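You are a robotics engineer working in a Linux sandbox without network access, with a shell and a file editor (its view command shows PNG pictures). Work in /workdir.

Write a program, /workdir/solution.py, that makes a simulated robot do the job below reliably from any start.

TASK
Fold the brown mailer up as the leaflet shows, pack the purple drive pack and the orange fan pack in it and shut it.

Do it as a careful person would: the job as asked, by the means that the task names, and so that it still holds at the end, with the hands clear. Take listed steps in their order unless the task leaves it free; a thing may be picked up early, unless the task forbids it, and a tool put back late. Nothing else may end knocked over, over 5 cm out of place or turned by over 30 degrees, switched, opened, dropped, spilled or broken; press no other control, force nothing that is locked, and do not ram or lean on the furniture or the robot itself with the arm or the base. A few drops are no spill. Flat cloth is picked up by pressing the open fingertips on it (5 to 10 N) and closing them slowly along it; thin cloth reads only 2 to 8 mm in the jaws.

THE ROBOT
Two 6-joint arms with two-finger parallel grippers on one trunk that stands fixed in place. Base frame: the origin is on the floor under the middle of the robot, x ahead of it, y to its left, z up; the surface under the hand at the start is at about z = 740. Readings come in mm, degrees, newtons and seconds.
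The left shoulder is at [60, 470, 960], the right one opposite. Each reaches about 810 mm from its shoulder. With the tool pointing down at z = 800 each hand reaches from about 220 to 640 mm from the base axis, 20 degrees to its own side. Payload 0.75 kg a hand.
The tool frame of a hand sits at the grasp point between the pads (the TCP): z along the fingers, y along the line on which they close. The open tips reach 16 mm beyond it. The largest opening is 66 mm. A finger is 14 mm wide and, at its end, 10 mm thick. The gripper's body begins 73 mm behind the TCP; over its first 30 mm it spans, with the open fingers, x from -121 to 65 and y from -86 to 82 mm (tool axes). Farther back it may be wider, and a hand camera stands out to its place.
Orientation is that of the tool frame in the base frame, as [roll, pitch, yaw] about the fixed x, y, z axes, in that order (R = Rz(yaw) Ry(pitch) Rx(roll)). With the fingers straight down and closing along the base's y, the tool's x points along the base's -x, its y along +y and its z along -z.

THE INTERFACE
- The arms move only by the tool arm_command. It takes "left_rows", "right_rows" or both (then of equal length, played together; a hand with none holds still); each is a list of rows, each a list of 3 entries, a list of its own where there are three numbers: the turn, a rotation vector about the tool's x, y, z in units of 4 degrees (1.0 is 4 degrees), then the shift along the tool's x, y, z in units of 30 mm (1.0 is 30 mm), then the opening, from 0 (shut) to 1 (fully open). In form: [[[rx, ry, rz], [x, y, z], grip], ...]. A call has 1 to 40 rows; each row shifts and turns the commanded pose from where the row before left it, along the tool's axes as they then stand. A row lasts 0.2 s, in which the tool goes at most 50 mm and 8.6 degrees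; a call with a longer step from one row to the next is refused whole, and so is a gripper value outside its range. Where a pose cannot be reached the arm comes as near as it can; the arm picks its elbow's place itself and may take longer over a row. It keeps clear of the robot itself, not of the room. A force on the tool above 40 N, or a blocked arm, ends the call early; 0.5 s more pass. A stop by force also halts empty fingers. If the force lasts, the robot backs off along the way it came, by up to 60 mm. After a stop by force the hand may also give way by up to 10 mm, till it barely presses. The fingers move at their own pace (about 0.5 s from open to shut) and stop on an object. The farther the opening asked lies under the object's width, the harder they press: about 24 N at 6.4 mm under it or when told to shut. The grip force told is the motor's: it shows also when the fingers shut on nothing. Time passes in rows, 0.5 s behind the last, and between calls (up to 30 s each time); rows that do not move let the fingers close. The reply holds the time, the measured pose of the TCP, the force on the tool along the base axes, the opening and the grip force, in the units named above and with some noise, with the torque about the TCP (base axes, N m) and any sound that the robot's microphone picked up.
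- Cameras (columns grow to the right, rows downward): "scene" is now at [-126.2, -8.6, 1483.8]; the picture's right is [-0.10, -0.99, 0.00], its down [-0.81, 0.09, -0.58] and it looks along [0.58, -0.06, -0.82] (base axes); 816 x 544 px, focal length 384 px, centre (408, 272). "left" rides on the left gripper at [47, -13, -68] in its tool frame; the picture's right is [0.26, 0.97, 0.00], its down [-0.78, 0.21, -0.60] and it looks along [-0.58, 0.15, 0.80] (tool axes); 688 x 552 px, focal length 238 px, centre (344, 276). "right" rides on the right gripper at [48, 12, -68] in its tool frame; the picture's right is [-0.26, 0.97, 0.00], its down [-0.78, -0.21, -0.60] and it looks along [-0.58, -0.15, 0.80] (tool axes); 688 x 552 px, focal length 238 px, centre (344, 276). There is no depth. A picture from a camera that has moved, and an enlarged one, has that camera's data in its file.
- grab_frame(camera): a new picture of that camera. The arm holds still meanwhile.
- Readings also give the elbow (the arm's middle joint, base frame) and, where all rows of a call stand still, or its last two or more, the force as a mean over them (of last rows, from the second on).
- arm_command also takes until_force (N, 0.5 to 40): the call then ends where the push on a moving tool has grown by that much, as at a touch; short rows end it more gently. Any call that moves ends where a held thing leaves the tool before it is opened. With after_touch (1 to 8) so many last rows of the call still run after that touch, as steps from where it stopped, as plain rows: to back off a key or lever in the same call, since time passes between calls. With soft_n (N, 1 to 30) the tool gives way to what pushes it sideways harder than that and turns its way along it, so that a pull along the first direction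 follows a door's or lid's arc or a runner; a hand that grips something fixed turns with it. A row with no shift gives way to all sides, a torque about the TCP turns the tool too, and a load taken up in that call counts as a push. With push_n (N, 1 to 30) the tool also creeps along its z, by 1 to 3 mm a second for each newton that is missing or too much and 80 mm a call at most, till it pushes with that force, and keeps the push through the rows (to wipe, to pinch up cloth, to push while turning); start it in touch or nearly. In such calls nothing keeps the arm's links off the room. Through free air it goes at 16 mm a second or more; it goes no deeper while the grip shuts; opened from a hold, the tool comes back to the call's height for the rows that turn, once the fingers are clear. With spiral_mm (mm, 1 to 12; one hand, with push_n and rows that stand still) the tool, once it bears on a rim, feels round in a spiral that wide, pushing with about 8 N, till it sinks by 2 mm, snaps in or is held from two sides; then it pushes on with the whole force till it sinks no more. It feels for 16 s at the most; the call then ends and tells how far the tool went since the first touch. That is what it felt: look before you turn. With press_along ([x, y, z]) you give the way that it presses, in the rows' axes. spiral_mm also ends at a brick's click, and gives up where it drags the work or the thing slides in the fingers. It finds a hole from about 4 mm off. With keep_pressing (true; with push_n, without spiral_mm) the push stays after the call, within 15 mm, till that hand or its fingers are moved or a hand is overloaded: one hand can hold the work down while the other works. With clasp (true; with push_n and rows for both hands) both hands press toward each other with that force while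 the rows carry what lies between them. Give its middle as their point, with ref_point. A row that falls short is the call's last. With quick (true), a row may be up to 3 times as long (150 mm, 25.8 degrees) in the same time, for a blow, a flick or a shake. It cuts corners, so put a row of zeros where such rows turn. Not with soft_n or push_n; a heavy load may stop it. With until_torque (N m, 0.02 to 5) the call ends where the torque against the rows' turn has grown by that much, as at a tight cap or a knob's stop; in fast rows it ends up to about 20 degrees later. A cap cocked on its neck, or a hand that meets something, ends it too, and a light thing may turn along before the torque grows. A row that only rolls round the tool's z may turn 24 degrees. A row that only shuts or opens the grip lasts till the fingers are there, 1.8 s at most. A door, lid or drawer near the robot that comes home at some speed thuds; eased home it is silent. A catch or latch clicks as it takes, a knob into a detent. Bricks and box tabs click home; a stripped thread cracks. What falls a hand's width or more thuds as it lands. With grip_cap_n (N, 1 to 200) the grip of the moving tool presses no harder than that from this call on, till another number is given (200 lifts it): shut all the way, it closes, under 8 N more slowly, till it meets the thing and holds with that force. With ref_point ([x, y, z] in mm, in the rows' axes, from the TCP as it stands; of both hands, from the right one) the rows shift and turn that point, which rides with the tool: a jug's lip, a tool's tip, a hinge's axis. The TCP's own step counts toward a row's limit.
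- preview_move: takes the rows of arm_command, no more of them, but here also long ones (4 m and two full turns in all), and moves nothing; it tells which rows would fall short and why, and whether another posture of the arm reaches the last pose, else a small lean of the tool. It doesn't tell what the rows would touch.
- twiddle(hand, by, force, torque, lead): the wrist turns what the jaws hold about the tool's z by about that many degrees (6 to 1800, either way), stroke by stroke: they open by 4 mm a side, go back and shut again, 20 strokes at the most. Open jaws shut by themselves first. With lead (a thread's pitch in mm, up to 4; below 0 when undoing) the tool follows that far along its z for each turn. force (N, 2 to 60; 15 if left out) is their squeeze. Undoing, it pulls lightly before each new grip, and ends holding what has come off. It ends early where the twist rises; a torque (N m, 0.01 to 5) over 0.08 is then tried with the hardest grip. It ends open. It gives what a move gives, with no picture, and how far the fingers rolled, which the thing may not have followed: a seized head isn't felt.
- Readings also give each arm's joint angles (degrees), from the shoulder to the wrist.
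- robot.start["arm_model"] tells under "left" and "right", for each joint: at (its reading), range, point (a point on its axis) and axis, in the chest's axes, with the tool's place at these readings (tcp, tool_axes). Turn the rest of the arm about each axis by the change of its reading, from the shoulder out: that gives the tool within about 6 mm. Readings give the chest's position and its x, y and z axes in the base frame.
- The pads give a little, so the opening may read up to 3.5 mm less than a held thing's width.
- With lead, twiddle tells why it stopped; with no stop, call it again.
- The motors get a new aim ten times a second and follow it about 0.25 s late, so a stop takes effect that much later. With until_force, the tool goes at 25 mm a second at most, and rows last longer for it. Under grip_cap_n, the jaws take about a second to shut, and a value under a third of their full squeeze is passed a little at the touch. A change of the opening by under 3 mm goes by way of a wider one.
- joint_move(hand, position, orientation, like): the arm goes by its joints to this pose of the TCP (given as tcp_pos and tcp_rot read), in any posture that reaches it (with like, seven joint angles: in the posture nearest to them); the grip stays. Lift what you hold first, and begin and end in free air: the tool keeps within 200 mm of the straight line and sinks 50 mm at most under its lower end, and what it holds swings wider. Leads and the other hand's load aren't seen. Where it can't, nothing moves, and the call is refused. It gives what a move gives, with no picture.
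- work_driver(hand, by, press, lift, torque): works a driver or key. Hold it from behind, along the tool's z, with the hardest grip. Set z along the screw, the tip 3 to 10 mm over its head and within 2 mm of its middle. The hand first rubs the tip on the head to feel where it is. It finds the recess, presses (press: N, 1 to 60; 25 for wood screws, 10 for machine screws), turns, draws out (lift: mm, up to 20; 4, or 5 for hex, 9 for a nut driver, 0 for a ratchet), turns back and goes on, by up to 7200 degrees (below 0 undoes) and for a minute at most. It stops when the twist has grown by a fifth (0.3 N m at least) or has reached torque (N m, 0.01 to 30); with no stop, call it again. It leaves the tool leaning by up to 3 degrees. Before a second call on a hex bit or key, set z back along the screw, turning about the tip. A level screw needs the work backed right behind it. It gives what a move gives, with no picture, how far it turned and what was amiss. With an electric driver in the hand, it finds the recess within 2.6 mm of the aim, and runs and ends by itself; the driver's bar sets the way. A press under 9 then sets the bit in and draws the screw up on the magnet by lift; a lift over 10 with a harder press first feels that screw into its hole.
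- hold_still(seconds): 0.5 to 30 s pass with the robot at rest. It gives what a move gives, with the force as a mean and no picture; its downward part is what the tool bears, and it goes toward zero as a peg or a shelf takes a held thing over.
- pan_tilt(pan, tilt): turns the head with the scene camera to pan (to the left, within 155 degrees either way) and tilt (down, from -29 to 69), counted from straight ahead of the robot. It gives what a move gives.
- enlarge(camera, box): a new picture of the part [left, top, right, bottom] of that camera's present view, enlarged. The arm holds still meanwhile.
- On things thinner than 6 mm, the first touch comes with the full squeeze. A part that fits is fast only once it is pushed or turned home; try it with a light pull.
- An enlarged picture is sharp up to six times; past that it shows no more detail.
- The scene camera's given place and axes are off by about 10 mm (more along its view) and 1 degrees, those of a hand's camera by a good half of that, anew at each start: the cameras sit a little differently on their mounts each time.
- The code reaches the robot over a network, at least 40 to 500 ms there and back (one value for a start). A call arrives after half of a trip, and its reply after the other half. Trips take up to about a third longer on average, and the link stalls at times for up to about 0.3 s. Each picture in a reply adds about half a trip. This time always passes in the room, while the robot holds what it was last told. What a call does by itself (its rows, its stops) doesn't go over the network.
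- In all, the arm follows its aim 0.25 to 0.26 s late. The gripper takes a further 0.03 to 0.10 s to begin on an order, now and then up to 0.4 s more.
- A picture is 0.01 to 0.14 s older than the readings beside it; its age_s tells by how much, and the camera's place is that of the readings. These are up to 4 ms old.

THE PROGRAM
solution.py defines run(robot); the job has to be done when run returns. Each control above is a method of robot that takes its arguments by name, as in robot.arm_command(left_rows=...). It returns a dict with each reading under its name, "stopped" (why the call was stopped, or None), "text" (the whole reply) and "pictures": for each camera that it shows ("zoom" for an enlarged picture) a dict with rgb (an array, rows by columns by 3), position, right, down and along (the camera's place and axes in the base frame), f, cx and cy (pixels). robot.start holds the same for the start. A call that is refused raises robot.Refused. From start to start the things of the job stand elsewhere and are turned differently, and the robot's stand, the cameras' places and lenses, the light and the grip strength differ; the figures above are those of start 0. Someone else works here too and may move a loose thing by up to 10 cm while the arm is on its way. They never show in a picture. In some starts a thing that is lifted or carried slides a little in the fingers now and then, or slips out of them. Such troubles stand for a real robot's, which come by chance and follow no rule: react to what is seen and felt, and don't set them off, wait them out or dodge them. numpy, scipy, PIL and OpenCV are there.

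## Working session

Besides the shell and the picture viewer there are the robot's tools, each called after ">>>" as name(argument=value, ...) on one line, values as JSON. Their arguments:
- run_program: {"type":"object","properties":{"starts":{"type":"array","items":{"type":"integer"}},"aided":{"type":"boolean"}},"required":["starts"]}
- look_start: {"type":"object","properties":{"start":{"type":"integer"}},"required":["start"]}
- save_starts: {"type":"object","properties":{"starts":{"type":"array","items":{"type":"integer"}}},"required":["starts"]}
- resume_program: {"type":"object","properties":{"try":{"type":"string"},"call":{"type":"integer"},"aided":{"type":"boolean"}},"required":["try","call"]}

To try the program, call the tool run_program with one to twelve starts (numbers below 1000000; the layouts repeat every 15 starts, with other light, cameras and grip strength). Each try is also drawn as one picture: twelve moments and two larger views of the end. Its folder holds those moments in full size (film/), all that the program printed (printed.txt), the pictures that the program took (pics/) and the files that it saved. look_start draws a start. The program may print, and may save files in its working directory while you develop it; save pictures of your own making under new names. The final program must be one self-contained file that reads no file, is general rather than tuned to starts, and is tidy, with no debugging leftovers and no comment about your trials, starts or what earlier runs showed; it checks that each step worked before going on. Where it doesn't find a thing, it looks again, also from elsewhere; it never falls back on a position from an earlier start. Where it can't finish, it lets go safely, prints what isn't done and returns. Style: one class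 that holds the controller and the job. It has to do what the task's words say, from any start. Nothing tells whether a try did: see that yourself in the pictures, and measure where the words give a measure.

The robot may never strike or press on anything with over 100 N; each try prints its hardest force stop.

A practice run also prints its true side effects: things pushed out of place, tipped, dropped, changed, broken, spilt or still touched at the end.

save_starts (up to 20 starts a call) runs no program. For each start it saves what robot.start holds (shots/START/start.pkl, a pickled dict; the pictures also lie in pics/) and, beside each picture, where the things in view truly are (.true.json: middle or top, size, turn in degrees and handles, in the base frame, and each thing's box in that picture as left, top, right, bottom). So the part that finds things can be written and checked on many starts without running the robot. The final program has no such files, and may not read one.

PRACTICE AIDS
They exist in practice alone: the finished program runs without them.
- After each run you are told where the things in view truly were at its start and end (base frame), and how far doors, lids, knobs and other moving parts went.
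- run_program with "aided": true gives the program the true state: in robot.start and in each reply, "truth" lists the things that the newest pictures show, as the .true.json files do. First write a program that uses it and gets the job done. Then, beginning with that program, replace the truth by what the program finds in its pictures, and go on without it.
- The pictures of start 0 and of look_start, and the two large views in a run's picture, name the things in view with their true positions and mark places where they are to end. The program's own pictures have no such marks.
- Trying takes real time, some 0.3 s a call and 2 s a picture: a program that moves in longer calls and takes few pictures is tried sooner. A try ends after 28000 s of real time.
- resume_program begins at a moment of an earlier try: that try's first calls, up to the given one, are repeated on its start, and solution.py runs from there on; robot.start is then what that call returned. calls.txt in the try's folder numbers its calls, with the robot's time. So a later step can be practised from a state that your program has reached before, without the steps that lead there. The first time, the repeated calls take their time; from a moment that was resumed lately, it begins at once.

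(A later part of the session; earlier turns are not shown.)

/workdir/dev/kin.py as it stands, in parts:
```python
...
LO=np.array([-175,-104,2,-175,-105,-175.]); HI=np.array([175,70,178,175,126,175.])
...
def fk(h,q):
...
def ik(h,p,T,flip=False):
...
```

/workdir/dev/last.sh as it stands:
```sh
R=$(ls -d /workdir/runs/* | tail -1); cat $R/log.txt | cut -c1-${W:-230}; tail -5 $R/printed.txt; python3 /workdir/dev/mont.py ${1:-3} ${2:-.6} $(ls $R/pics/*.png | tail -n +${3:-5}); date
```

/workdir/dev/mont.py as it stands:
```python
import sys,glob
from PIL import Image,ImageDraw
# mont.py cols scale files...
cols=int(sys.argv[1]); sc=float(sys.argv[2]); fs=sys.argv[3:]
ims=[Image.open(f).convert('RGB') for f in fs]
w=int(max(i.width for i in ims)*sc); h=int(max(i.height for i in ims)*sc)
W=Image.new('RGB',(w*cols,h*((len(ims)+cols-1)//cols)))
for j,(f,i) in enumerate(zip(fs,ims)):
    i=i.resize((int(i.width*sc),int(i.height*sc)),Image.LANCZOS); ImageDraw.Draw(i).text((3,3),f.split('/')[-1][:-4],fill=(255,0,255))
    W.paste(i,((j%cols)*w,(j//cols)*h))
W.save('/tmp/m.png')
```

>>> run_program(starts=[10], aided=true)

```text
start 10: the program ran to its end; ended at 76 s after 50 calls; force stops 26, the hardest at 62 N; side effects: none; picture: runs/007_start10/film.png
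truly, at the start (base frame, mm): brown mailer middle [392.0, 6.0, 741.0], turned -96.0 degrees; purple drive pack middle [620.0, 278.0, 748.0], turned 66.0 degrees; brown mailer inside top [396.0, 6.0, 742.0], turned -96.0 degrees; orange fan pack middle [399.0, -386.0, 748.0], turned 79.0 degrees; brown mailer right front ear middle [306.0, -100.0, 741.0], turned to -0.0 degrees (shut 90.0, open 0.0); brown mailer right wall top middle [376.0, -147.0, 741.0], turned to -0.0 degrees (shut 90.0, open 0.0); brown mailer right inner wall middle [373.0, -177.0, 741.0], turned to -0.0 degrees (shut 90.0, open 0.0); brown mailer right outer wall middle [379.0, -117.0, 741.0], turned to -0.0 degrees (shut 90.0, open 0.0); brown mailer right back ear middle [455.0, -115.0, 741.0], turned to 0.0 degrees (shut 90.0, open 0.0); brown mailer front wall middle [316.0, 14.0, 741.0], turned to 0.0 degrees (shut 90.0, open 0.0); brown mailer back wall middle [468.0, -2.0, 741.0], turned to -0.0 degrees (shut 90.0, open 0.0); brown mailer right lid wing middle [533.0, -117.0, 741.0], turned to 0.0 degrees (shut 90.0, open 0.0); brown mailer lid middle [543.0, -10.0, 741.0], turned to -0.0 degrees (shut 90.0, open 0.0); brown mailer left front ear middle [330.0, 128.0, 741.0], turned to -0.0 degrees (shut 90.0, open 0.0); brown mailer left outer wall middle [405.0, 130.0, 741.0], turned to -0.0 degrees (shut 90.0, open 0.0); black adapter pack middle [603.0, -237.0, 748.0], turned -55.0 degrees
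truly, at the end (base frame, mm): brown mailer middle [392.0, 6.0, 741.0], turned -96.0 degrees; purple drive pack middle [620.0, 278.0, 748.0], turned 66.0 degrees; brown mailer inside top [396.0, 6.0, 742.0], turned -96.0 degrees; orange fan pack middle [399.0, -386.0, 748.0], turned 79.0 degrees; brown mailer right front ear middle [306.0, -100.0, 741.0], turned to -0.0 degrees (shut 90.0, open 0.0); brown mailer left front ear middle [330.0, 128.0, 741.0], turned to -0.0 degrees (shut 90.0, open 0.0); brown mailer right inner wall middle [373.0, -177.0, 741.0], turned to -0.0 degrees (shut 90.0, open 0.0); brown mailer left inner wall middle [411.0, 189.0, 741.0], turned to -0.0 degrees (shut 90.0, open 0.0); brown mailer right wall top middle [376.0, -147.0, 741.0], turned to -0.0 degrees (shut 90.0, open 0.0); brown mailer left wall top middle [408.0, 160.0, 741.0], turned to -0.0 degrees (shut 90.0, open 0.0); brown mailer right outer wall middle [379.0, -117.0, 741.0], turned to -0.0 degrees (shut 90.0, open 0.0); brown mailer left outer wall middle [405.0, 130.0, 741.0], turned to -0.0 degrees (shut 90.0, open 0.0); green memory pack middle [445.0, 276.0, 748.0], turned -12.0 degrees; brown mailer right back ear middle [455.0, -115.0, 741.0], turned to 0.0 degrees (shut 90.0, open 0.0); brown mailer left back ear middle [479.0, 112.0, 741.0], turned to 0.0 degrees (shut 90.0, open 0.0); brown mailer front wall middle [316.0, 14.0, 741.0], turned to 0.0 degrees (shut 90.0, open 0.0)
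truly, parts that move: brown mailer right front ear turns from 90 (shut) to 0 (open) degrees: -0 at the start, -0 to -0 on the way, -0 at the end; brown mailer right wall top turns from 90 (shut) to 0 (open) degrees: -0 at the start, -0 to -0 on the way, -0 at the end; brown mailer right inner wall turns from 90 (shut) to 0 (open) degrees: -0 at the start, -0 to -0 on the way, -0 at the end; brown mailer right outer wall turns from 90 (shut) to 0 (open) degrees: -0 at the start, -0 to -0 on the way, -0 at the end; brown mailer right back ear turns from 90 (shut) to 0 (open) degrees: 0 at the start, 0 to 0 on the way, 0 at the end; brown mailer front wall turns from 90 (shut) to 0 (open) degrees: 0 at the start, 0 to 0 on the way, 0 at the end; brown mailer back wall turns from 90 (shut) to 0 (open) degrees: -0 at the start, -0 to -0 on the way, -0 at the end; brown mailer right lid wing turns from 90 (shut) to 0 (open) degrees: 0 at the start, 0 to 0 on the way, 0 at the end
```

```bash
cd /workdir; R=$(ls -d runs/* | tail -1); head -4 $R/log.txt; cat > dev/id.py <<'E'
import sys,pickle;sys.path.insert(0,'dev')
from kin import *
np.set_printoptions(precision=2,suppress=True,linewidth=150)
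for d in sys.argv[1:]:
  rec=pickle.load(open(d+'/rec.pkl','rb'))
  for h in('left','right'):
    E=[];T=[];D=[];prev=None;W=[]
    for cmd,r,hs in rec:
        q=ik(h,np.array(r[h+'_tcp_pos']),Rot.from_euler('xyz',r[h+'_tcp_rot'],degrees=True).as_matrix()); qc=ik(h,*cmd[h]); J=fk(h,q)[2]
        w=np.r_[np.array(r[h+'_contact_force'])/1000,r[h+'_moment']]; tau=J[:3].T@w[:3]
        if prev is not None: E.append(qc-q);T.append(np.r_[tau,J[3:].T@w[3:]]);D.append(qc-prev);W.append(w*[1e3,1e3,1e3,1,1,1])
        prev=qc
    E,T,D,W=map(np.array,(E,T,D,W))
    print(d,h,[r['stopped'] for c,r,hs in rec if r['stopped']])
    for j in range(6):
        A=np.c_[-T[:,j],-T[:,6+j],np.ones(len(T))]; k=np.linalg.lstsq(A,E[:,j],rcond=None)[0]; p=D[:22,j]>2; n=D[:22,j]<-2
        print(' j',j,'deg/Nm',k,'res %.2f'%np.std(E[:,j]-A@k),'lag+ %.2f (%.2f) lag- %.2f (%.2f)'%(E[:22][p,j].mean(),E[:22][p,j].std(),E[:22][n,j].mean(),E[:22][n,j].std()))
    print(np.c_[E,W][[5,6,7,8,24,25,26,27,28,29,30]])
E
python3 dev/id.py $R
```

```text
t2 l cmd [  0. 260. 120.] at [ -3.3 263.  105.2] [ 0.8  2.2 -0.1] F [ 4.1 -0.7 -2.1] w 65.9 q [ 17  19 109  30  54  -7] 
      base[0. 0. 1.] yaw-96 tilt0
time: 2.1
left_tcp_pos: [417.5, 274.4, 859.8]
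runs/007_start10 left ['stopped in row 4 (left hand): the force on the tool passed its limit at 55 N (the readings are from after the stop); the commanded pose is now the measured one', 'stopped in row 2 (left hand): the force on the tool passed its limit at 62 N (the readings are from after the stop); the commanded pose is now the measured one', 'stopped in row 2 (left hand): the force on the tool passed its limit at 47 N (the readings are from after the stop); the commanded pose is now the measured one', 'stopped in row 2 (left hand): the force on the tool passed its limit at 60 N (the readings are from after the stop); the commanded pose is now the measured one', 'stopped in row 2 (left hand): the force on the tool passed its limit at 48 N (the readings are from after the stop); the commanded pose is now the measured one', 'stopped in row 2 (left hand): the force on the tool passed its limit at 46 N (the readings are from after the stop); the commanded pose is now the measured one', 'stopped in row 2 (left hand): the force on the tool passed its limit at 46 N (the readings are from after the stop); the commanded pose is now the measured one', 'stopped in row 2 (left hand): the force on the tool passed its limit at 50 N (the readings are from after the stop); the commanded pose is now the measured one', 'stopped in row 2 (left hand): the force on the tool passed its limit at 48 N (the readings are from after the stop); the commanded pose is now the measured one', 'stopped in row 2 (left hand): the force on the tool passed its limit at 47 N (the readings are from after the stop); the commanded pose is now the measured one', 'stopped in row 2 (left hand): the force on the tool passed its limit at 56 N (the readings are from after the stop); the commanded pose is now the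 measured one', 'stopped in row 2 (left hand): the force on the tool passed its limit at 47 N (the readings are from after the stop); the commanded pose is now the measured one', 'stopped in row 2 (left hand): the force on the tool passed its limit at 49 N (the readings are from after the stop); the commanded pose is now the measured one', 'stopped in row 2 (left hand): the force on the tool passed its limit at 50 N (the readings are from after the stop); the commanded pose is now the measured one', 'stopped in row 2 (left hand): the force on the tool passed its limit at 50 N (the readings are from after the stop); the commanded pose is now the measured one', 'stopped in row 2 (left hand): the force on the tool passed its limit at 55 N (the readings are from after the stop); the commanded pose is now the measured one', 'stopped in row 2 (left hand): the force on the tool passed its limit at 53 N (the readings are from after the stop); the commanded pose is now the measured one', 'stopped in row 2 (left hand): the force on the tool passed its limit at 47 N (the readings are from after the stop); the commanded pose is now the measured one', 'stopped in row 2 (left hand): the force on the tool passed its limit at 47 N (the readings are from after the stop); the commanded pose is now the measured one', 'stopped in row 2 (left hand): the force on the tool passed its limit at 48 N (the readings are from after the stop); the commanded pose is now the measured one', 'stopped in row 2 (left hand): the force on the tool passed its limit at 47 N (the readings are from after the stop); the commanded pose is now the measured one', 'stopped in row 2 (left hand): the force on the tool passed its limit at 59 N (the readings are from after the stop); the commanded pose is now the measured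 one', 'stopped in row 2 (left hand): the force on the tool passed its limit at 60 N (the readings are from after the stop); the commanded pose is now the measured one', 'stopped in row 2 (left hand): the force on the tool passed its limit at 52 N (the readings are from after the stop); the commanded pose is now the measured one', 'stopped in row 2 (left hand): the force on the tool passed its limit at 60 N (the readings are from after the stop); the commanded pose is now the measured one', 'stopped in row 2 (left hand): the force on the tool passed its limit at 47 N (the readings are from after the stop); the commanded pose is now the measured one']
 j 0 deg/Nm [-0.02 -0.33  0.03] res 0.15 lag+ 0.22 (0.12) lag- -0.23 (0.07)
 j 1 deg/Nm [ 0.67  3.47 -1.04] res 0.67 lag+ -0.11 (0.11) lag- -2.14 (0.20)
 j 2 deg/Nm [ 0.39 -0.42 -0.24] res 0.19 lag+ 0.18 (0.19) lag- -0.87 (0.23)
 j 3 deg/Nm [-0.6  -0.52  0.1 ] res 0.29 lag+ 0.52 (0.21) lag- -0.22 (0.29)
 j 4 deg/Nm [-0.12  0.13 -0.04] res 0.23 lag+ 0.35 (0.22) lag- -0.30 (0.19)
 j 5 deg/Nm [-0.   -0.7  -0.04] res 0.30 lag+ 0.36 (0.29) lag- -0.41 (0.28)
[[ 0.41 -1.74 -0.63 -0.66  0.13  0.53 -0.2   0.   -3.3   0.02 -0.09  0.03]
 [ 0.07 -0.2  -0.57  0.55  0.01  0.04 -3.1   2.1  -0.2  -0.02 -0.09  0.  ]
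 [-0.31 -2.29  0.27  0.65  0.24 -0.67  4.1  -0.7  -1.2   0.03 -0.12  0.01]
 [ 0.15 -2.13  0.09  0.42 -0.17 -0.34  4.3  -1.7  -1.5   0.02  0.12 -0.08]
 [ 0.    0.    0.    0.    0.    0.   -2.3   2.9   8.8   0.43 -0.07  0.06]
 [ 0.    0.    0.    0.    0.    0.   -0.7   3.2  10.4   0.49  0.15  0.05]
 [ 0.    0.    0.    0.    0.    0.   -2.8   1.1   7.1   0.39 -0.02  0.06]
 [ 0.    0.    0.    0.    0.    0.   -1.9   4.9  12.7   0.63  0.17  0.  ]
 [ 0.    0.    0.    0.    0.    0.   -2.3   0.    7.8   0.38  0.    0.03]
 [ 0.    0.    0.    0.    0.    0.   -0.9   1.8   6.5   0.36 -0.06  0.01]
 [ 0.    0.    0.    0.    0.    0.   -1.9   1.9  10.3   0.51  0.01  0.03]]
runs/007_start10 right ['stopped in row 4 (left hand): the force on the tool passed its limit at 55 N (the readings are from after the stop); the commanded pose is now the measured one', 'stopped in row 2 (left hand): the force on the tool passed its limit at 62 N (the readings are from after the stop); the commanded pose is now the measured one', 'stopped in row 2 (left hand): the force on the tool passed its limit at 47 N (the readings are from after the stop); the commanded pose is now the measured one', 'stopped in row 2 (left hand): the force on the tool passed its limit at 60 N (the readings are from after the stop); the commanded pose is now the measured one', 'stopped in row 2 (left hand): the force on the tool passed its limit at 48 N (the readings are from after the stop); the commanded pose is now the measured one', 'stopped in row 2 (left hand): the force on the tool passed its limit at 46 N (the readings are from after the stop); the commanded pose is now the measured one', 'stopped in row 2 (left hand): the force on the tool passed its limit at 46 N (the readings are from after the stop); the commanded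 pose is now the measured one', 'stopped in row 2 (left hand): the force on the tool passed its limit at 50 N (the readings are from after the stop); the commanded pose is now the measured one', 'stopped in row 2 (left hand): the force on the tool passed its limit at 48 N (the readings are from after the stop); the commanded pose is now the measured one', 'stopped in row 2 (left hand): the force on the tool passed its limit at 47 N (the readings are from after the stop); the commanded pose is now the measured one', 'stopped in row 2 (left hand): the force on the tool passed its limit at 56 N (the readings are from after the stop); the commanded pose is now the measured one', 'stopped in row 2 (left hand): the force on the tool passed its limit at 47 N (the readings are from after the stop); the commanded pose is now the measured one', 'stopped in row 2 (left hand): the force on the tool passed its limit at 49 N (the readings are from after the stop); the commanded pose is now the measured one', 'stopped in row 2 (left hand): the force on the tool passed its limit at 50 N (the readings are from after the stop); the commanded pose is now the measured one', 'stopped in row 2 (left hand): the force on the tool passed its limit at 50 N (the readings are from after the stop); the commanded pose is now the measured one', 'stopped in row 2 (left hand): the force on the tool passed its limit at 55 N (the readings are from after the stop); the commanded pose is now the measured one', 'stopped in row 2 (left hand): the force on the tool passed its limit at 53 N (the readings are from after the stop); the commanded pose is now the measured one', 'stopped in row 2 (left hand): the force on the tool passed its limit at 47 N (the readings are from after the stop); the commanded pose is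 now the measured one', 'stopped in row 2 (left hand): the force on the tool passed its limit at 47 N (the readings are from after the stop); the commanded pose is now the measured one', 'stopped in row 2 (left hand): the force on the tool passed its limit at 48 N (the readings are from after the stop); the commanded pose is now the measured one', 'stopped in row 2 (left hand): the force on the tool passed its limit at 47 N (the readings are from after the stop); the commanded pose is now the measured one', 'stopped in row 2 (left hand): the force on the tool passed its limit at 59 N (the readings are from after the stop); the commanded pose is now the measured one', 'stopped in row 2 (left hand): the force on the tool passed its limit at 60 N (the readings are from after the stop); the commanded pose is now the measured one', 'stopped in row 2 (left hand): the force on the tool passed its limit at 52 N (the readings are from after the stop); the commanded pose is now the measured one', 'stopped in row 2 (left hand): the force on the tool passed its limit at 60 N (the readings are from after the stop); the commanded pose is now the measured one', 'stopped in row 2 (left hand): the force on the tool passed its limit at 47 N (the readings are from after the stop); the commanded pose is now the measured one']
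 j 0 deg/Nm [ 0.14 -0.12  0.01] res 0.14 lag+ 0.25 (0.08) lag- -0.21 (0.09)
 j 1 deg/Nm [ 0.17  3.56 -0.78] res 0.68 lag+ -0.23 (0.09) lag- -2.24 (0.20)
 j 2 deg/Nm [ 0.31  0.23 -0.14] res 0.25 lag+ 0.24 (0.17) lag- -0.84 (0.16)
 j 3 deg/Nm [0.83 1.61 0.03] res 0.22 lag+ 0.34 (0.29) lag- -0.14 (0.21)
 j 4 deg/Nm [-0.34  0.56 -0.18] res 0.23 lag+ 0.32 (0.20) lag- -0.58 (0.24)
 j 5 deg/Nm [-0.   -0.5  -0.04] res 0.31 lag+ 0.29 (0.22) lag- -0.43 (0.30)
[[-0.39 -2.1   0.43  1.14 -0.61 -1.24  3.5   2.1  -1.5  -0.06  0.05  0.07]
 [ 0.13 -0.18 -0.8   0.27  0.22  0.14 -3.3  -3.3  -0.7   0.05 -0.09 -0.03]
 [-0.06 -2.29  0.25 -0.25 -0.73  0.55  3.6   2.7  -0.9  -0.06  0.13 -0.02]
 [ 0.26 -0.15 -0.9   0.27 -0.2  -0.3  -2.2  -3.3   1.4  -0.09  0.08  0.01]
 [ 0.    0.    0.    0.    0.    0.   -0.3  -0.3  -1.8   0.03 -0.1  -0.03]
 [ 0.    0.    0.    0.    0.    0.   -1.1  -1.4   0.3   0.09 -0.06 -0.08]
 [ 0.    0.    0.    0.    0.    0.   -0.1   2.4   2.    0.07 -0.25  0.12]
 [ 0.    0.    0.    0.    0.    0.   -2.6  -1.4   5.5  -0.13  0.   -0.08]
 [ 0.    0.    0.    0.    0.    0.    0.1   2.6   1.1   0.06 -0.24  0.06]
 [ 0.    0.    0.    0.    0.    0.   -2.7  -4.4  10.5  -0.21 -0.27 -0.23]
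 [ 0.    0.    0.    0.    0.    0.   -2.7   0.5   1.7   0.04 -0.15  0.01]]
```

```bash
cd /workdir
cat > dev/lib1.py <<'E'
import numpy as np, json, pickle
from scipy.spatial.transform import Rotation as Rot
np.set_printoptions(precision=1,suppress=True,linewidth=160)
def rpy(a): return Rot.from_euler('xyz',a,degrees=True).as_matrix()
def unit(v): v=np.array(v,float); return v/np.linalg.norm(v)
def frame(z,y):
    z=unit(z); y=np.array(y,float); y=unit(y-z*(y@z)); return np.c_[np.cross(y,z),y,z]
def rv(R): return Rot.from_matrix(R).as_rotvec(degrees=True)
def rot(ax,a): return Rot.from_rotvec(unit(ax)*a,degrees=True).as_matrix()
def sd(a): return np.sin(np.radians(a))
def cd(a): return np.cos(np.radians(a))
SHORT={'front wall':'F','back wall':'B','lid':'lid','tuck flap':'tuck'}
for sn,sl in(('left','L'),('right','R')):
    for n,k in(('front ear','fe'),('back ear','be'),('outer wall','o'),('wall top','t'),('inner wall','i'),('lid wing','w')): SHORT[sn+' '+n]=sl+k
LOG=open('log.txt','w')
def log(*a): print(*a,file=LOG,flush=True)
REC=[]
BIAS=np.array([0,-1.15,-.32,0,0,0]); FRIC=np.array([.22,1.0,.53,.3,.38,.37])
COMP=np.array([.15,.22,.25,1.,1.,1.])
HANDS=('left','right')
class Stop(Exception): pass
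class Bot:
    """Poses are of the closed fingertips (16 mm beyond the TCP), in the mailer frame."""
    def __init__(s,robot,sync=True):
        s.robot=robot; s.r=robot.start
        s.cmd={h:s.pose(h) for h in HANDS}
        s.grip={h:float(np.clip(s.r[h+'_gripper_width']/66,0,1)) for h in HANDS}
        s.force={h:np.zeros(3) for h in HANDS}; s.off={h:np.zeros(3) for h in HANDS}
        s.r=robot.grab_frame(camera='scene'); s.cam=s.r['pictures']['scene']
        s.O=np.array([350,0,740.]); s.M=np.eye(3); s.locate()
        s.want={h:s.pose(h) for h in HANDS}
    def jump(s,h,p,R):
        p,R=s.tow(h,p,R); s.want[h]=(p,R); s.force[h]=np.zeros(3)
        q=ik(h,p,R)+BIAS; p,R,_=fk(h,q)
        s.r=s.robot.joint_move(hand=h,position=list(p),orientation=list(Rot.from_matrix(R).as_euler('xyz',degrees=True)),like=list(np.insert(q,2,0)))
        s.cmd[h]=(p,R); s.show([h])
    def locate(s):
        for t in s.r.get('truth',[]):
            if t['name']=='brown mailer':
                s.O=np.array([t['centre'][0],t['centre'][1],740.]); s.M=rot([0,0,1],t['yaw']+90)
    def pose(s,h): return np.array(s.r[h+'_tcp_pos'],float),rpy(s.r[h+'_tcp_rot'])
    def q(s,h): return ik(h,*s.pose(h))
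    def tom(s,h,p,R): return s.M.T@(p+16*R[:,2]-s.O+s.off[h]),s.M.T@R
    def tow(s,h,p,R): R=s.M@R; return s.O+s.M@np.array(p,float)-16*R[:,2]-s.off[h],R
    def tip(s,h): return s.tom(h,*s.pose(h))
    def aim(s,h): return s.tom(h,*s.want[h])
    def go(s,step=25,n=None,left=None,right=None,quiet=False,ff=1.,**kw):
        """left/right: list of (p,R,g,F) waypoints or a single one"""
        W={h:(w if isinstance(w,list) else [w]) for h,w in(('left',left),('right',right)) if w is not None}
        K=max(len(w) for w in W.values()); path={h:[] for h in W}
        for k in range(K):
            T={}; m=1
            for h,w in W.items():
                t=tuple(w[min(k,len(w)-1)])+(None,)*4; p0,R0=s.aim(h)
                T[h]=(p0,R0,p0 if t[0] is None else np.array(t[0],float),R0 if t[1] is None else t[1],s.grip[h] if t[2] is None else t[2],s.force[h] if t[3] is None else s.M@np.array(t[3],float))
                m=max(m,np.linalg.norm(T[h][2]-p0)/step,np.linalg.norm(rv(R0.T@T[h][3]))/6.5)
            m=n or int(np.ceil(m-1e-6))
            for h,(p0,R0,p,R,g,F) in T.items():
                w=rv(R0.T@R)
                for i in range(1,m+1):
                    P=s.tow(h,p0+(p-p0)*i/m,R0@Rot.from_rotvec(w*i/m,degrees=True).as_matrix())
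                    path[h].append((P,g,s.force[h]+(F-s.force[h])*i/m))
                s.want[h]=P; s.grip[h]=g; s.force[h]=F
        rows={h:[] for h in W}
        for h in W:
            qp=s.q(h); pa=path[h]+[path[h][-1]]*2; sg=np.zeros(6)
            for i,(P,g,F) in enumerate(pa):
                q=ik(h,*P)
                if q is None: raise Stop(f'{h} cannot reach {s.tom(h,*P)[0]}')
                if (q<LO).any() or (q>HI).any(): raise Stop(f'{h} limit {q}')
                if i<len(pa)-2: sg=np.clip(sg+(q-qp)/.08,-1,1)
                if i==len(pa)-1: sg=sg*0
                qp=q; J=fk(h,q)[2]
                tau=J[:3].T@F/1000+J[3:].T@np.cross(16*P[1][:,2],F)/1000
                p,R,_=fk(h,q+BIAS+ff*FRIC*sg+COMP*tau)
                p0,R0=s.cmd[h]; w=rv(R0.T@R); d=R0.T@(p-p0)
                k=min(1,8.5/max(np.linalg.norm(w),1e-9)); w=w*k; d=d*min(1,49/max(np.linalg.norm(d),1e-9))
                rows[h].append([list(w/4),list(d/30),float(g)]); s.cmd[h]=(p0+R0@d,R0@Rot.from_rotvec(w,degrees=True).as_matrix())
        N=len(next(iter(rows.values())))
        for a in range(0,N,40):
            s.r=s.robot.arm_command(**{h+'_rows':r[a:a+40] for h,r in rows.items()},**kw)
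            if s.r['stopped']:
                s.show(W); raise Stop(s.r['stopped'])
        if not quiet: s.show(W)
        return s.r
    def show(s,hs):
        REC.append(({h:(s.cmd[h][0].copy(),s.cmd[h][1].copy()) for h in s.cmd},{k:v for k,v in s.r.items() if k!='pictures'},list(hs))); pickle.dump(REC,open('rec.pkl','wb'))
        for h in hs:
            p,R=s.tip(h); pc,Rc=s.aim(h)
            log(f"t{s.r['time']:.0f} {h[0]}",pc,'e',p-pc,'F',np.round(s.M.T@np.array(s.r[h+'_contact_force'])).astype(int),'w',s.r[h+'_gripper_width'],(s.r['stopped'] or '')[:80],*[l for l in s.r['text'].split('\n') if 'sound' in l or 'heard' in l or 'short' in l])
        s.state()
    def state(s):
        o=[]
        for t in s.r.get('truth',[]):
            if t['name']=='brown mailer': o.insert(0,f"base{np.round(s.M.T@(np.array(t['centre'])-s.O)).astype(int)} {t['yaw']:.0f} t{t['tilt']}")
            elif 'now' in t and abs(t['now'])>0.5: o.append(f"{SHORT[t['name'][13:]]}={t['now']:.0f}")
        o=' '.join(o[:1]+sorted(o[1:]))
        if o!=getattr(s,'last',None): log('     ',o)
        s.last=o
    def zoom(s,p=(30,0,30),half=170):
        c=s.cam
        d=s.O+s.M@np.array(p,float)-c['position']; z=d@c['along']
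        u=c['cx']+c['f']*(d@c['right'])/z; v=c['cy']+c['f']*(d@c['down'])/z; w=c['f']*half/z
        s.r=s.robot.enlarge(camera='scene',box=[int(u-w*1.5),int(v-w),int(u+w*1.5),int(v+w)])
        log('  zoom'); s.state()
    def see(s,h):
        s.r=s.robot.grab_frame(camera=h); log('  see',h); s.state()
    def touch(s,h,z0=0,F=4):
        """Go down in small steps till the hand stops following; sets the z offset."""
        p=s.aim(h)[0]
        for i in range(12):
            zp=s.tip(h)[0][2]; p=p-[0,0,2.5]; s.go(**{h:(p,)},quiet=True); z=s.tip(h)[0][2]
            if zp-z<1.0 and z-p[2]>2.5: break
        log('touch',h,z,'steps',i)
        s.off[h][2]+=z0-z; p[2]=z0
        s.go(**{h:(p,None,None,[0,0,-F])},ff=0)
def down(az,tilt,roll=0):
    """Tool pointing down, leaning so that the fingers point toward azimuth az; roll 0: closing line horizontal, camera box on the far/upper side."""
    d=np.array([cd(az),sd(az),0]); z=d*sd(tilt)-np.array([0,0,cd(tilt)])
    return frame(z,[-sd(az),cd(az),0])@rot([0,0,1],roll)
def run(robot):
    b=Bot(robot)
    try: job(b)
    except Stop as e: log('STOP',e)
E
cat > dev/mk.sh <<'E'
cd /workdir; cat dev/kin.py dev/lib1.py > solution.py; cat >> solution.py
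E
sed -i 's/print(d,h,.*/print(d,h)/' dev/id.py
bash dev/mk.sh <<'E'
def job(b):
    rng=np.random.default_rng(0)
    Rr=down(90,15); Rl=down(-90,25,-90)
    b.jump('left',[0,260,120],Rl); b.jump('right',[0,-130,120],Rr)
    for i in range(10):
        T={}
        for h,c,R in(('left',[0,200,120],Rl),('right',[0,-150,120],Rr)):
            T[h]=(c+rng.uniform(-45,45,3)*(1 if i<5 else .1),R@rot(rng.normal(size=3),12*(i<5)),0)
        b.go(step=[25,8][i%2],**T)
    b.go(left=([-100,200,100],Rl),right=([-100,-200,100],Rr))
    b.go(left=([-100,200,15],Rl),right=([-100,-200,15],Rr))
    b.touch('left'); b.touch('right')
    for i in range(16):
        T={}
        for h in HANDS:
            T[h]=(None,None,None,rng.uniform(-4,4,3)+[0,0,-10-i*.6])
        log(T['left'][3],T['right'][3])
        b.go(n=2,ff=0,**T)
E
```

```text
(no output)
```

>>> run_program(starts=[10], aided=true)

```text
start 10: the program crashed; ended at 0 s after 1 calls; force stops 0; side effects: none; picture: runs/008_start10/film.png
truly, at the start (base frame, mm): brown mailer middle [392.0, 6.0, 741.0], turned -96.0 degrees; purple drive pack middle [620.0, 278.0, 748.0], turned 66.0 degrees; brown mailer inside top [396.0, 6.0, 742.0], turned -96.0 degrees; orange fan pack middle [399.0, -386.0, 748.0], turned 79.0 degrees; brown mailer right front ear middle [306.0, -100.0, 741.0], turned to -0.0 degrees (shut 90.0, open 0.0); brown mailer right wall top middle [376.0, -147.0, 741.0], turned to -0.0 degrees (shut 90.0, open 0.0); brown mailer right inner wall middle [373.0, -177.0, 741.0], turned to -0.0 degrees (shut 90.0, open 0.0); brown mailer right outer wall middle [379.0, -117.0, 741.0], turned to -0.0 degrees (shut 90.0, open 0.0); brown mailer right back ear middle [455.0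, -115.0, 741.0], turned to 0.0 degrees (shut 90.0, open 0.0); brown mailer front wall middle [316.0, 14.0, 741.0], turned to 0.0 degrees (shut 90.0, open 0.0); brown mailer back wall middle [468.0, -2.0, 741.0], turned to -0.0 degrees (shut 90.0, open 0.0); brown mailer right lid wing middle [533.0, -117.0, 741.0], turned to 0.0 degrees (shut 90.0, open 0.0); brown mailer lid middle [543.0, -10.0, 741.0], turned to -0.0 degrees (shut 90.0, open 0.0); brown mailer left front ear middle [330.0, 128.0, 741.0], turned to -0.0 degrees (shut 90.0, open 0.0); brown mailer left outer wall middle [405.0, 130.0, 741.0], turned to -0.0 degrees (shut 90.0, open 0.0); black adapter pack middle [603.0, -237.0, 748.0], turned -55.0 degrees
truly, at the end (base frame, mm): brown mailer middle [392.0, 6.0, 741.0], turned -96.0 degrees; purple drive pack middle [620.0, 278.0, 748.0], turned 66.0 degrees; brown mailer inside top [396.0, 6.0, 742.0], turned -96.0 degrees; orange fan pack middle [399.0, -386.0, 748.0], turned 79.0 degrees; brown mailer right front ear middle [306.0, -100.0, 741.0], turned to -0.0 degrees (shut 90.0, open 0.0); brown mailer right wall top middle [376.0, -147.0, 741.0], turned to -0.0 degrees (shut 90.0, open 0.0); brown mailer right inner wall middle [373.0, -177.0, 741.0], turned to -0.0 degrees (shut 90.0, open 0.0); brown mailer right outer wall middle [379.0, -117.0, 741.0], turned to -0.0 degrees (shut 90.0, open 0.0); brown mailer right back ear middle [455.0, -115.0, 741.0], turned to 0.0 degrees (shut 90.0, open 0.0); brown mailer front wall middle [316.0, 14.0, 741.0], turned to 0.0 degrees (shut 90.0, open 0.0); brown mailer back wall middle [468.0, -2.0, 741.0], turned to -0.0 degrees (shut 90.0, open 0.0); brown mailer right lid wing middle [533.0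, -117.0, 741.0], turned to 0.0 degrees (shut 90.0, open 0.0); brown mailer lid middle [543.0, -10.0, 741.0], turned to -0.0 degrees (shut 90.0, open 0.0); brown mailer left front ear middle [330.0, 128.0, 741.0], turned to -0.0 degrees (shut 90.0, open 0.0); brown mailer left outer wall middle [405.0, 130.0, 741.0], turned to -0.0 degrees (shut 90.0, open 0.0); black adapter pack middle [603.0, -237.0, 748.0], turned -55.0 degrees
truly, parts that move: brown mailer right front ear turns from 90 (shut) to 0 (open) degrees: -0 at the start, -0 to -0 on the way, -0 at the end; brown mailer right wall top turns from 90 (shut) to 0 (open) degrees: -0 at the start, -0 to -0 on the way, -0 at the end; brown mailer right inner wall turns from 90 (shut) to 0 (open) degrees: -0 at the start, -0 to -0 on the way, -0 at the end; brown mailer right outer wall turns from 90 (shut) to 0 (open) degrees: -0 at the start, -0 to -0 on the way, -0 at the end; brown mailer right back ear turns from 90 (shut) to 0 (open) degrees: 0 at the start, 0 to 0 on the way, 0 at the end; brown mailer front wall turns from 90 (shut) to 0 (open) degrees: 0 at the start, 0 to 0 on the way, 0 at the end; brown mailer back wall turns from 90 (shut) to 0 (open) degrees: -0 at the start, -0 to -0 on the way, -0 at the end; brown mailer right lid wing turns from 90 (shut) to 0 (open) degrees: 0 at the start, 0 to 0 on the way, 0 at the end
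Traceback (most recent call last):
  File "solution.py", line 149, in run
    b=Bot(robot)
  File "solution.py", line 58, in __init__
    s.want={h:s.pose(h) for h in HANDS}
              ~~~~~~^^^
  File "solution.py", line 68, in pose
    def pose(s,h): return np.array(s.r[h+'_tcp_pos'],float),rpy(s.r[h+'_tcp_rot'])
                                   ~~~^^^^^^^^^^^^^^
KeyError: 'left_tcp_pos'
```

```bash
cd /workdir; R=$(ls -d runs/* | tail -1); head -60 $R/log.txt | cut -c1-100; python3 dev/id.py $R
```

```text
Traceback (most recent call last):
  File "/workdir/dev/id.py", line 5, in <module>
    rec=pickle.load(open(d+'/rec.pkl','rb'))
                    ~~~~^^^^^^^^^^^^^^^^^^^
FileNotFoundError: [Errno 2] No such file or directory: 'runs/008_start10/rec.pkl'
```

```bash
cd /workdir; python3 - <<'E'
s=open('dev/lib1.py').read()
s=s.replace("    def jump(s,h,p,R):","    @property\n    def r(s): return s._r\n    @r.setter\n    def r(s,v): s._r={**getattr(s,'_r',{}),**v}\n    def jump(s,h,p,R):")
open('dev/lib1.py','w').write(s)
t=open('solution.py').read()
open('/tmp/job.py','w').write(t[t.index('def job(b)'):])
E
bash dev/mk.sh < /tmp/job.py
```

```text
(no output)
```

>>> run_program(starts=[10], aided=true)

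```text
start 10: the program ran to its end; ended at 68 s after 46 calls; force stops 0; side effects: none; picture: runs/009_start10/film.png
truly, at the start (base frame, mm): brown mailer middle [392.0, 6.0, 741.0], turned -96.0 degrees; purple drive pack middle [620.0, 278.0, 748.0], turned 66.0 degrees; brown mailer inside top [396.0, 6.0, 742.0], turned -96.0 degrees; orange fan pack middle [399.0, -386.0, 748.0], turned 79.0 degrees; brown mailer right front ear middle [306.0, -100.0, 741.0], turned to -0.0 degrees (shut 90.0, open 0.0); brown mailer right wall top middle [376.0, -147.0, 741.0], turned to -0.0 degrees (shut 90.0, open 0.0); brown mailer right inner wall middle [373.0, -177.0, 741.0], turned to -0.0 degrees (shut 90.0, open 0.0); brown mailer right outer wall middle [379.0, -117.0, 741.0], turned to -0.0 degrees (shut 90.0, open 0.0); brown mailer right back ear middle [455.0, -115.0, 741.0], turned to 0.0 degrees (shut 90.0, open 0.0); brown mailer front wall middle [316.0, 14.0, 741.0], turned to 0.0 degrees (shut 90.0, open 0.0); brown mailer back wall middle [468.0, -2.0, 741.0], turned to -0.0 degrees (shut 90.0, open 0.0); brown mailer right lid wing middle [533.0, -117.0, 741.0], turned to 0.0 degrees (shut 90.0, open 0.0); brown mailer lid middle [543.0, -10.0, 741.0], turned to -0.0 degrees (shut 90.0, open 0.0); brown mailer left front ear middle [330.0, 128.0, 741.0], turned to -0.0 degrees (shut 90.0, open 0.0); brown mailer left outer wall middle [405.0, 130.0, 741.0], turned to -0.0 degrees (shut 90.0, open 0.0); black adapter pack middle [603.0, -237.0, 748.0], turned -55.0 degrees
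truly, at the end (base frame, mm): brown mailer middle [392.0, 6.0, 741.0], turned -96.0 degrees; purple drive pack middle [620.0, 278.0, 748.0], turned 66.0 degrees; brown mailer inside top [396.0, 6.0, 742.0], turned -96.0 degrees; orange fan pack middle [399.0, -386.0, 748.0], turned 79.0 degrees; brown mailer right front ear middle [306.0, -100.0, 741.0], turned to -0.0 degrees (shut 90.0, open 0.0); brown mailer left front ear middle [330.0, 128.0, 741.0], turned to -0.0 degrees (shut 90.0, open 0.0); brown mailer right inner wall middle [373.0, -177.0, 741.0], turned to -0.0 degrees (shut 90.0, open 0.0); brown mailer left inner wall middle [411.0, 189.0, 741.0], turned to -0.0 degrees (shut 90.0, open 0.0); brown mailer left wall top middle [408.0, 160.0, 741.0], turned to -0.0 degrees (shut 90.0, open 0.0); brown mailer right outer wall middle [379.0, -117.0, 741.0], turned to -0.0 degrees (shut 90.0, open 0.0); brown mailer left outer wall middle [405.0, 130.0, 741.0], turned to -0.0 degrees (shut 90.0, open 0.0); green memory pack middle [445.0, 276.0, 748.0], turned -12.0 degrees; brown mailer right back ear middle [455.0, -115.0, 741.0], turned to 0.0 degrees (shut 90.0, open 0.0); brown mailer left back ear middle [479.0, 112.0, 741.0], turned to 0.0 degrees (shut 90.0, open 0.0); brown mailer front wall middle [316.0, 14.0, 741.0], turned to 0.0 degrees (shut 90.0, open 0.0); brown mailer back wall middle [468.0, -2.0, 741.0], turned to -0.0 degrees (shut 90.0, open 0.0)
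truly, parts that move: brown mailer right front ear turns from 90 (shut) to 0 (open) degrees: -0 at the start, -0 to -0 on the way, -0 at the end; brown mailer right wall top turns from 90 (shut) to 0 (open) degrees: -0 at the start, -0 to -0 on the way, -0 at the end; brown mailer right inner wall turns from 90 (shut) to 0 (open) degrees: -0 at the start, -0 to -0 on the way, -0 at the end; brown mailer right outer wall turns from 90 (shut) to 0 (open) degrees: -0 at the start, -0 to -0 on the way, -0 at the end; brown mailer right back ear turns from 90 (shut) to 0 (open) degrees: 0 at the start, 0 to 0 on the way, 0 at the end; brown mailer front wall turns from 90 (shut) to 0 (open) degrees: 0 at the start, 0 to 0 on the way, 0 at the end; brown mailer back wall turns from 90 (shut) to 0 (open) degrees: -0 at the start, -0 to -0 on the way, -0 at the end; brown mailer right lid wing turns from 90 (shut) to 0 (open) degrees: 0 at the start, 0 to 0 on the way, 0 at the end
```

```bash
cd /workdir; R=$(ls -d runs/* | tail -1); head -50 $R/log.txt | cut -c1-100; python3 dev/id.py $R
```

```text
t2 l [  0. 260. 120.] e [ 1.   1.9 -5.6] F [ 4 -1 -2] w 65.9 
      base[0 0 1] -96 t0
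t4 r [   0. -130.  120.] e [0.8 3.1 9.3] F [0 0 2] w 65.7 
t6 l [ 12.3 179.3  78.7] e [-1.   0.8 -0.4] F [-1  1 -1] w 0.0 
t6 r [   9.6 -129.3  123.9] e [-1.  -0.4  0.6] F [-2 -2 -1] w 0.0 
t9 l [ 32.2 158.  140.7] e [ 0.1  0.4 -0.7] F [-2  0 -1] w 0.0 
t9 r [ -18.  -157.    77.5] e [ 0.5 -0.5 -0.9] F [ 1  1 -1] w 0.0 
t10 l [ 10.4 189.5 164.7] e [-0.1  0.8 -2.2] F [1 0 0] w 0.0 
t10 r [  17.  -160.    87.2] e [ 0.3 -0.2  0. ] F [ 0 -1 -1] w 0.0 
t12 l [ -1.3 235.1 159.1] e [-0.3 -0.3  1.4] F [2 0 0] w 0.0 
t12 r [   8.5 -164.6  110.2] e [-0.1  0.6  0.4] F [1 1 0] w 0.0 
t14 l [-37.4 229.9 145.8] e [0.2 0.6 1.4] F [0 0 0] w 0.0 
t14 r [ -14.7 -181.5  115.5] e [-0.4  1.4  0.4] F [ 1  1 -1] w 0.0 
t17 l [ -0.9 197.3 116.3] e [ 1.4 -0.1  0.5] F [2 0 0] w 0.0 
t17 r [  -2.7 -146.   118.8] e [ 0.2 -0.4 -0.2] F [ 0 -1 -1] w 0.0 
t18 l [ -0.5 204.1 120. ] e [-0.8  0.9 -1.6] F [1 0 0] w 0.0 
t18 r [   4.  -150.4  122.3] e [-0.4  0.3 -0.8] F [ 1  0 -1] w 0.0 
t20 l [ -0.8 202.1 121.9] e [ 1.6 -0.1  0.6] F [ 1  0 -1] w 0.0 
t20 r [   3.8 -145.8  115.6] e [ 1.   0.5 -0.3] F [ 0  0 -1] w 0.0 
t21 l [ -3.2 204.3 123.5] e [-0.8 -0.3 -1.1] F [1 0 0] w 0.0 
t21 r [   2.7 -146.2  117.9] e [-0.6 -0.8 -3.2] F [2 2 0] w 0.0 
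t22 l [ -4.1 202.1 121. ] e [ 0.5  0.9 -1.1] F [ 2 -1  0] w 0.0 
t22 r [   2.3 -149.9  123.9] e [-1.2 -0.1 -2.6] F [1 1 0] w 0.0 
t24 l [-100.  200.  100.] e [ 1.2 -0.3  0.9] F [1 0 0] w 0.0 
t24 r [-100. -200.  100.] e [0.6 1.8 1.4] F [2 3 1] w 0.0 
t26 l [-100.  200.   15.] e [1.3 0.8 1.3] F [-1  0 -1] w 0.0 
t26 r [-100. -200.   15.] e [-0.3  0.1  0.7] F [ 1 -1  0] w 0.0 
touch left 7.0474278013433596 steps 4
t34 l [-100.  200.    0.] e [ 3.2 -1.1  0.1] F [ 2 -3  2] w 0.0 
touch right -0.3105071821071305 steps 7
t45 r [-100. -200.   -0.] e [ 1.   2.4 -0. ] F [0 1 1] w 0.0 
[-1.2 -0.6 -6.3] [  0.5  -1.9 -12.1]
t46 l [-100.  200.    0.] e [ 2.5 -0.3 -0.3] F [ 2 -3  3] w 0.0 
t46 r [-100. -200.   -0.] e [0.2 2.2 0.1] F [3 5 6] w 0.0 
[  3.1  -2.2 -13.6] [ -1.7   0.7 -10.2]
t48 l [-100.  200.    0.] e [ 2.5 -0.3 -0.5] F [-3  1 12] w 0.0 
t48 r [-100. -200.   -0.] e [ 0.1  1.7 -0. ] F [4 3 5] w 0.0 
[  2.5   0.5 -12.9] [ -0.7   2.5 -10.2]
t49 l [-100.  200.    0.] e [ 2.6 -0.1 -0.4] F [-3  1 14] w 0.0 
t49 r [-100. -200.   -0.] e [ 0.2  1.4 -0. ] F [0 1 2] w 0.0 
[  3.7  -1.  -11.4] [  0.8   2.8 -14.6]
t51 l [-100.  200.    0.] e [ 2.6 -0.1 -0.5] F [-4 -1  7] w 0.0 
t51 r [-100. -200.   -0.] e [ 0.2  1.4 -0. ] F [1 0 6] w 0.0 
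[ -0.7   3.3 -16.1] [ 2.6 -0.7 -9.8]
t52 l [-100.  200.    0.] e [ 2.5  0.3 -0.1] F [ 3 -8  8] w 0.0 
t52 r [-100. -200.   -0.] e [ 0.2  1.4 -0. ] F [-1 -2 11] w 0.0 
[ -3.9  -1.1 -16.4] [  1.2  -1.8 -11.4]
t54 l [-100.  200.    0.] e [ 1.2  0.4 -0.3] F [ 6 -2  6] w 0.0 
t54 r [-100. -200.   -0.] e [0.  1.  0.1] F [1 5 6] w 0.0 
[  3.6  -3.  -10.7] [ -3.5  -1.  -14.2]
runs/009_start10 left
 j 0 deg/Nm [0.17 0.59 0.01] res 0.09 lag+ 0.00 (0.07) lag- 0.04 (0.06)
 j 1 deg/Nm [ 0.29  1.56 -1.14] res 0.25 lag+ -1.00 (0.08) lag- -1.20 (0.28)
 j 2 deg/Nm [ 0.18 -0.14 -0.12] res 0.20 lag+ -0.28 (0.18) lag- -0.26 (0.11)
 j 3 deg/Nm [ 1.34 -1.83  0.15] res 0.29 lag+ 0.04 (0.24) lag- 0.18 (0.20)
 j 4 deg/Nm [ 0.36  1.52 -0.02] res 0.18 lag+ -0.31 (0.13) lag- 0.13 (0.28)
 j 5 deg/Nm [-0.    3.38 -0.  ] res 0.32 lag+ -0.08 (0.19) lag- 0.06 (0.24)
[[ 0.12 -0.99 -0.26 -0.02 -0.21  0.11  0.1   0.1  -0.5  -0.04  0.06 -0.02]
 [-0.04 -1.03 -0.4   0.03  0.48  0.05  2.1  -0.4  -0.4  -0.01 -0.01 -0.01]
 [ 0.   -1.36 -0.24  0.32 -0.24 -0.09  0.7   0.2   0.3   0.05  0.02 -0.05]
 [ 0.01 -1.19 -0.12  0.07  0.12 -0.42  1.1  -0.2  -1.1  -0.05 -0.1   0.09]
 [-0.39 -0.13  0.12 -0.25 -0.74 -0.27 -4.9   0.8  17.1   0.02  0.24  0.04]
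 [-0.27  0.17  0.15  0.19 -0.47 -0.58 -3.    0.4  15.7  -0.01  0.17 -0.02]
 [-0.23  0.21  0.59 -0.84 -0.17  0.06  1.6  -7.5   9.1  -0.06 -0.14  0.09]
 [ 0.04 -0.16  0.08  0.09  0.14 -0.34 -1.8  -0.8   3.2   0.01 -0.08  0.1 ]
 [-0.25  0.21  0.1  -0.51 -1.02  0.15 -6.9   1.1  16.7   0.02  0.24 -0.08]
 [-0.18  0.05  0.12 -0.75 -0.06  0.33 -2.2  -0.3  14.    0.    0.04 -0.01]
 [ 0.07  0.74  0.66 -1.3   0.35  0.65  5.9  -4.2  12.3  -0.05 -0.13 -0.07]]
runs/009_start10 right
 j 0 deg/Nm [ 0.19  0.75 -0.14] res 0.10 lag+ -0.07 (0.11) lag- -0.08 (0.09)
 j 1 deg/Nm [ 0.27  0.36 -1.06] res 0.24 lag+ -0.95 (0.27) lag- -1.18 (0.10)
 j 2 deg/Nm [ 0.2   0.49 -0.19] res 0.16 lag+ -0.13 (0.25) lag- -0.27 (0.11)
 j 3 deg/Nm [ 1.   -3.07  0.12] res 0.31 lag+ 0.07 (0.19) lag- 0.19 (0.16)
 j 4 deg/Nm [ 0.45  1.12 -0.09] res 0.18 lag+ -0.13 (0.03) lag- 0.01 (0.35)
 j 5 deg/Nm [ 0.    2.14 -0.1 ] res 0.35 lag+ -0.22 (0.35) lag- -0.11 (0.34)
[[-0.18 -1.19 -0.2   0.    0.02  0.12  0.9   1.2  -1.5   0.04 -0.13 -0.07]
 [-0.02 -1.2  -0.23  0.24 -0.14 -0.28 -0.4  -0.8  -0.7  -0.01  0.    0.  ]
 [-0.03 -1.27 -0.3  -0.12  0.01  0.16  0.9   0.2  -1.5   0.06 -0.1   0.  ]
 [ 0.08 -1.31 -0.15 -0.1   0.05  0.43 -0.4   0.1  -0.9   0.05 -0.07 -0.01]
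 [-0.28 -0.32 -0.26  0.13 -0.61 -0.34 -2.   -0.7   2.5  -0.04  0.13  0.03]
 [-0.19  0.1   0.39 -0.5   0.33  0.19  3.3   4.    6.6  -0.01 -0.01  0.04]
 [-0.34  0.14  0.72 -0.27  0.77  0.02  3.6   5.   11.    0.07 -0.15 -0.02]
 [-0.27  0.12  0.83 -0.31  0.6   0.1   3.1   5.4   8.    0.14 -0.19  0.02]
 [ 0.05  0.43  0.71 -0.09  0.82 -0.07  6.8   3.6   8.    0.03 -0.12  0.03]
 [ 0.08  0.22  0.72 -0.25  0.95  0.12  5.7   3.7   9.3   0.08 -0.25 -0.01]
 [-0.2   0.49  0.76 -1.09  0.39  0.69  3.4   4.4  13.4  -0.04  0.07  0.07]]
```

```bash
cd /workdir; sed -i 's/^COMP=.*/COMP=np.array([.2,.28,.23,1.1,.5,1.1])/' dev/lib1.py; bash dev/mk.sh <<'E'
def job(b):
    Rr=down(90,20); Rl=down(-90,30,-90)
    b.jump('left',[0,230,120],Rl); b.jump('right',[0,-30,120],Rr)
    b.go(left=(None,None,0),right=(None,None,0))
    b.go(right=([0,-30,15],),left=([25,222,15],))
    b.touch('right',2,15); b.touch('left',0,3)
    b.zoom((0,210,10),55)
    b.go(left=([25,205,0],),step=3)
    b.zoom((0,210,10),55)
    b.go(left=([25,202,12],None,None,[0,0,0]),step=3)
    b.zoom((0,210,10),55)
    b.go(left=([25,180,25],),step=5)
    b.go(left=([25,150,40],),step=5)
    b.zoom()
    b.go(left=([25,95,45],),step=5)
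    b.zoom()
    b.go(left=([25,170,45],),step=10)
    b.zoom()
    b.r=b.robot.hold_still(seconds=10); b.state()
    b.go(left=([25,230,160],),right=([0,-30,120],None,None,[0,0,0]))
    Rl=down(-90,20); Rr=down(90,45,90)
    o=33*Rr[:,1]*np.sign(Rr[2,1])
    b.go(right=([25,-222,120]+o,Rr,1),left=([0,0,160],Rl))
    b.go(right=([25,-222,15]+o,),left=([0,0,15],))
    b.touch('left',2,15); b.touch('right',o[2],3)
    b.zoom((0,-210,10),55)
    b.go(right=([25,-205,0]+o,),step=3)
    b.zoom((0,-210,10),55)
    b.go(right=([25,-195,0]+o,),step=3)
    b.zoom((0,-210,10),55)
    b.go(right=([25,-180,25]+o,None,None,[0,0,0]),step=5)
    b.zoom()
E
```

```text
(no output)
```

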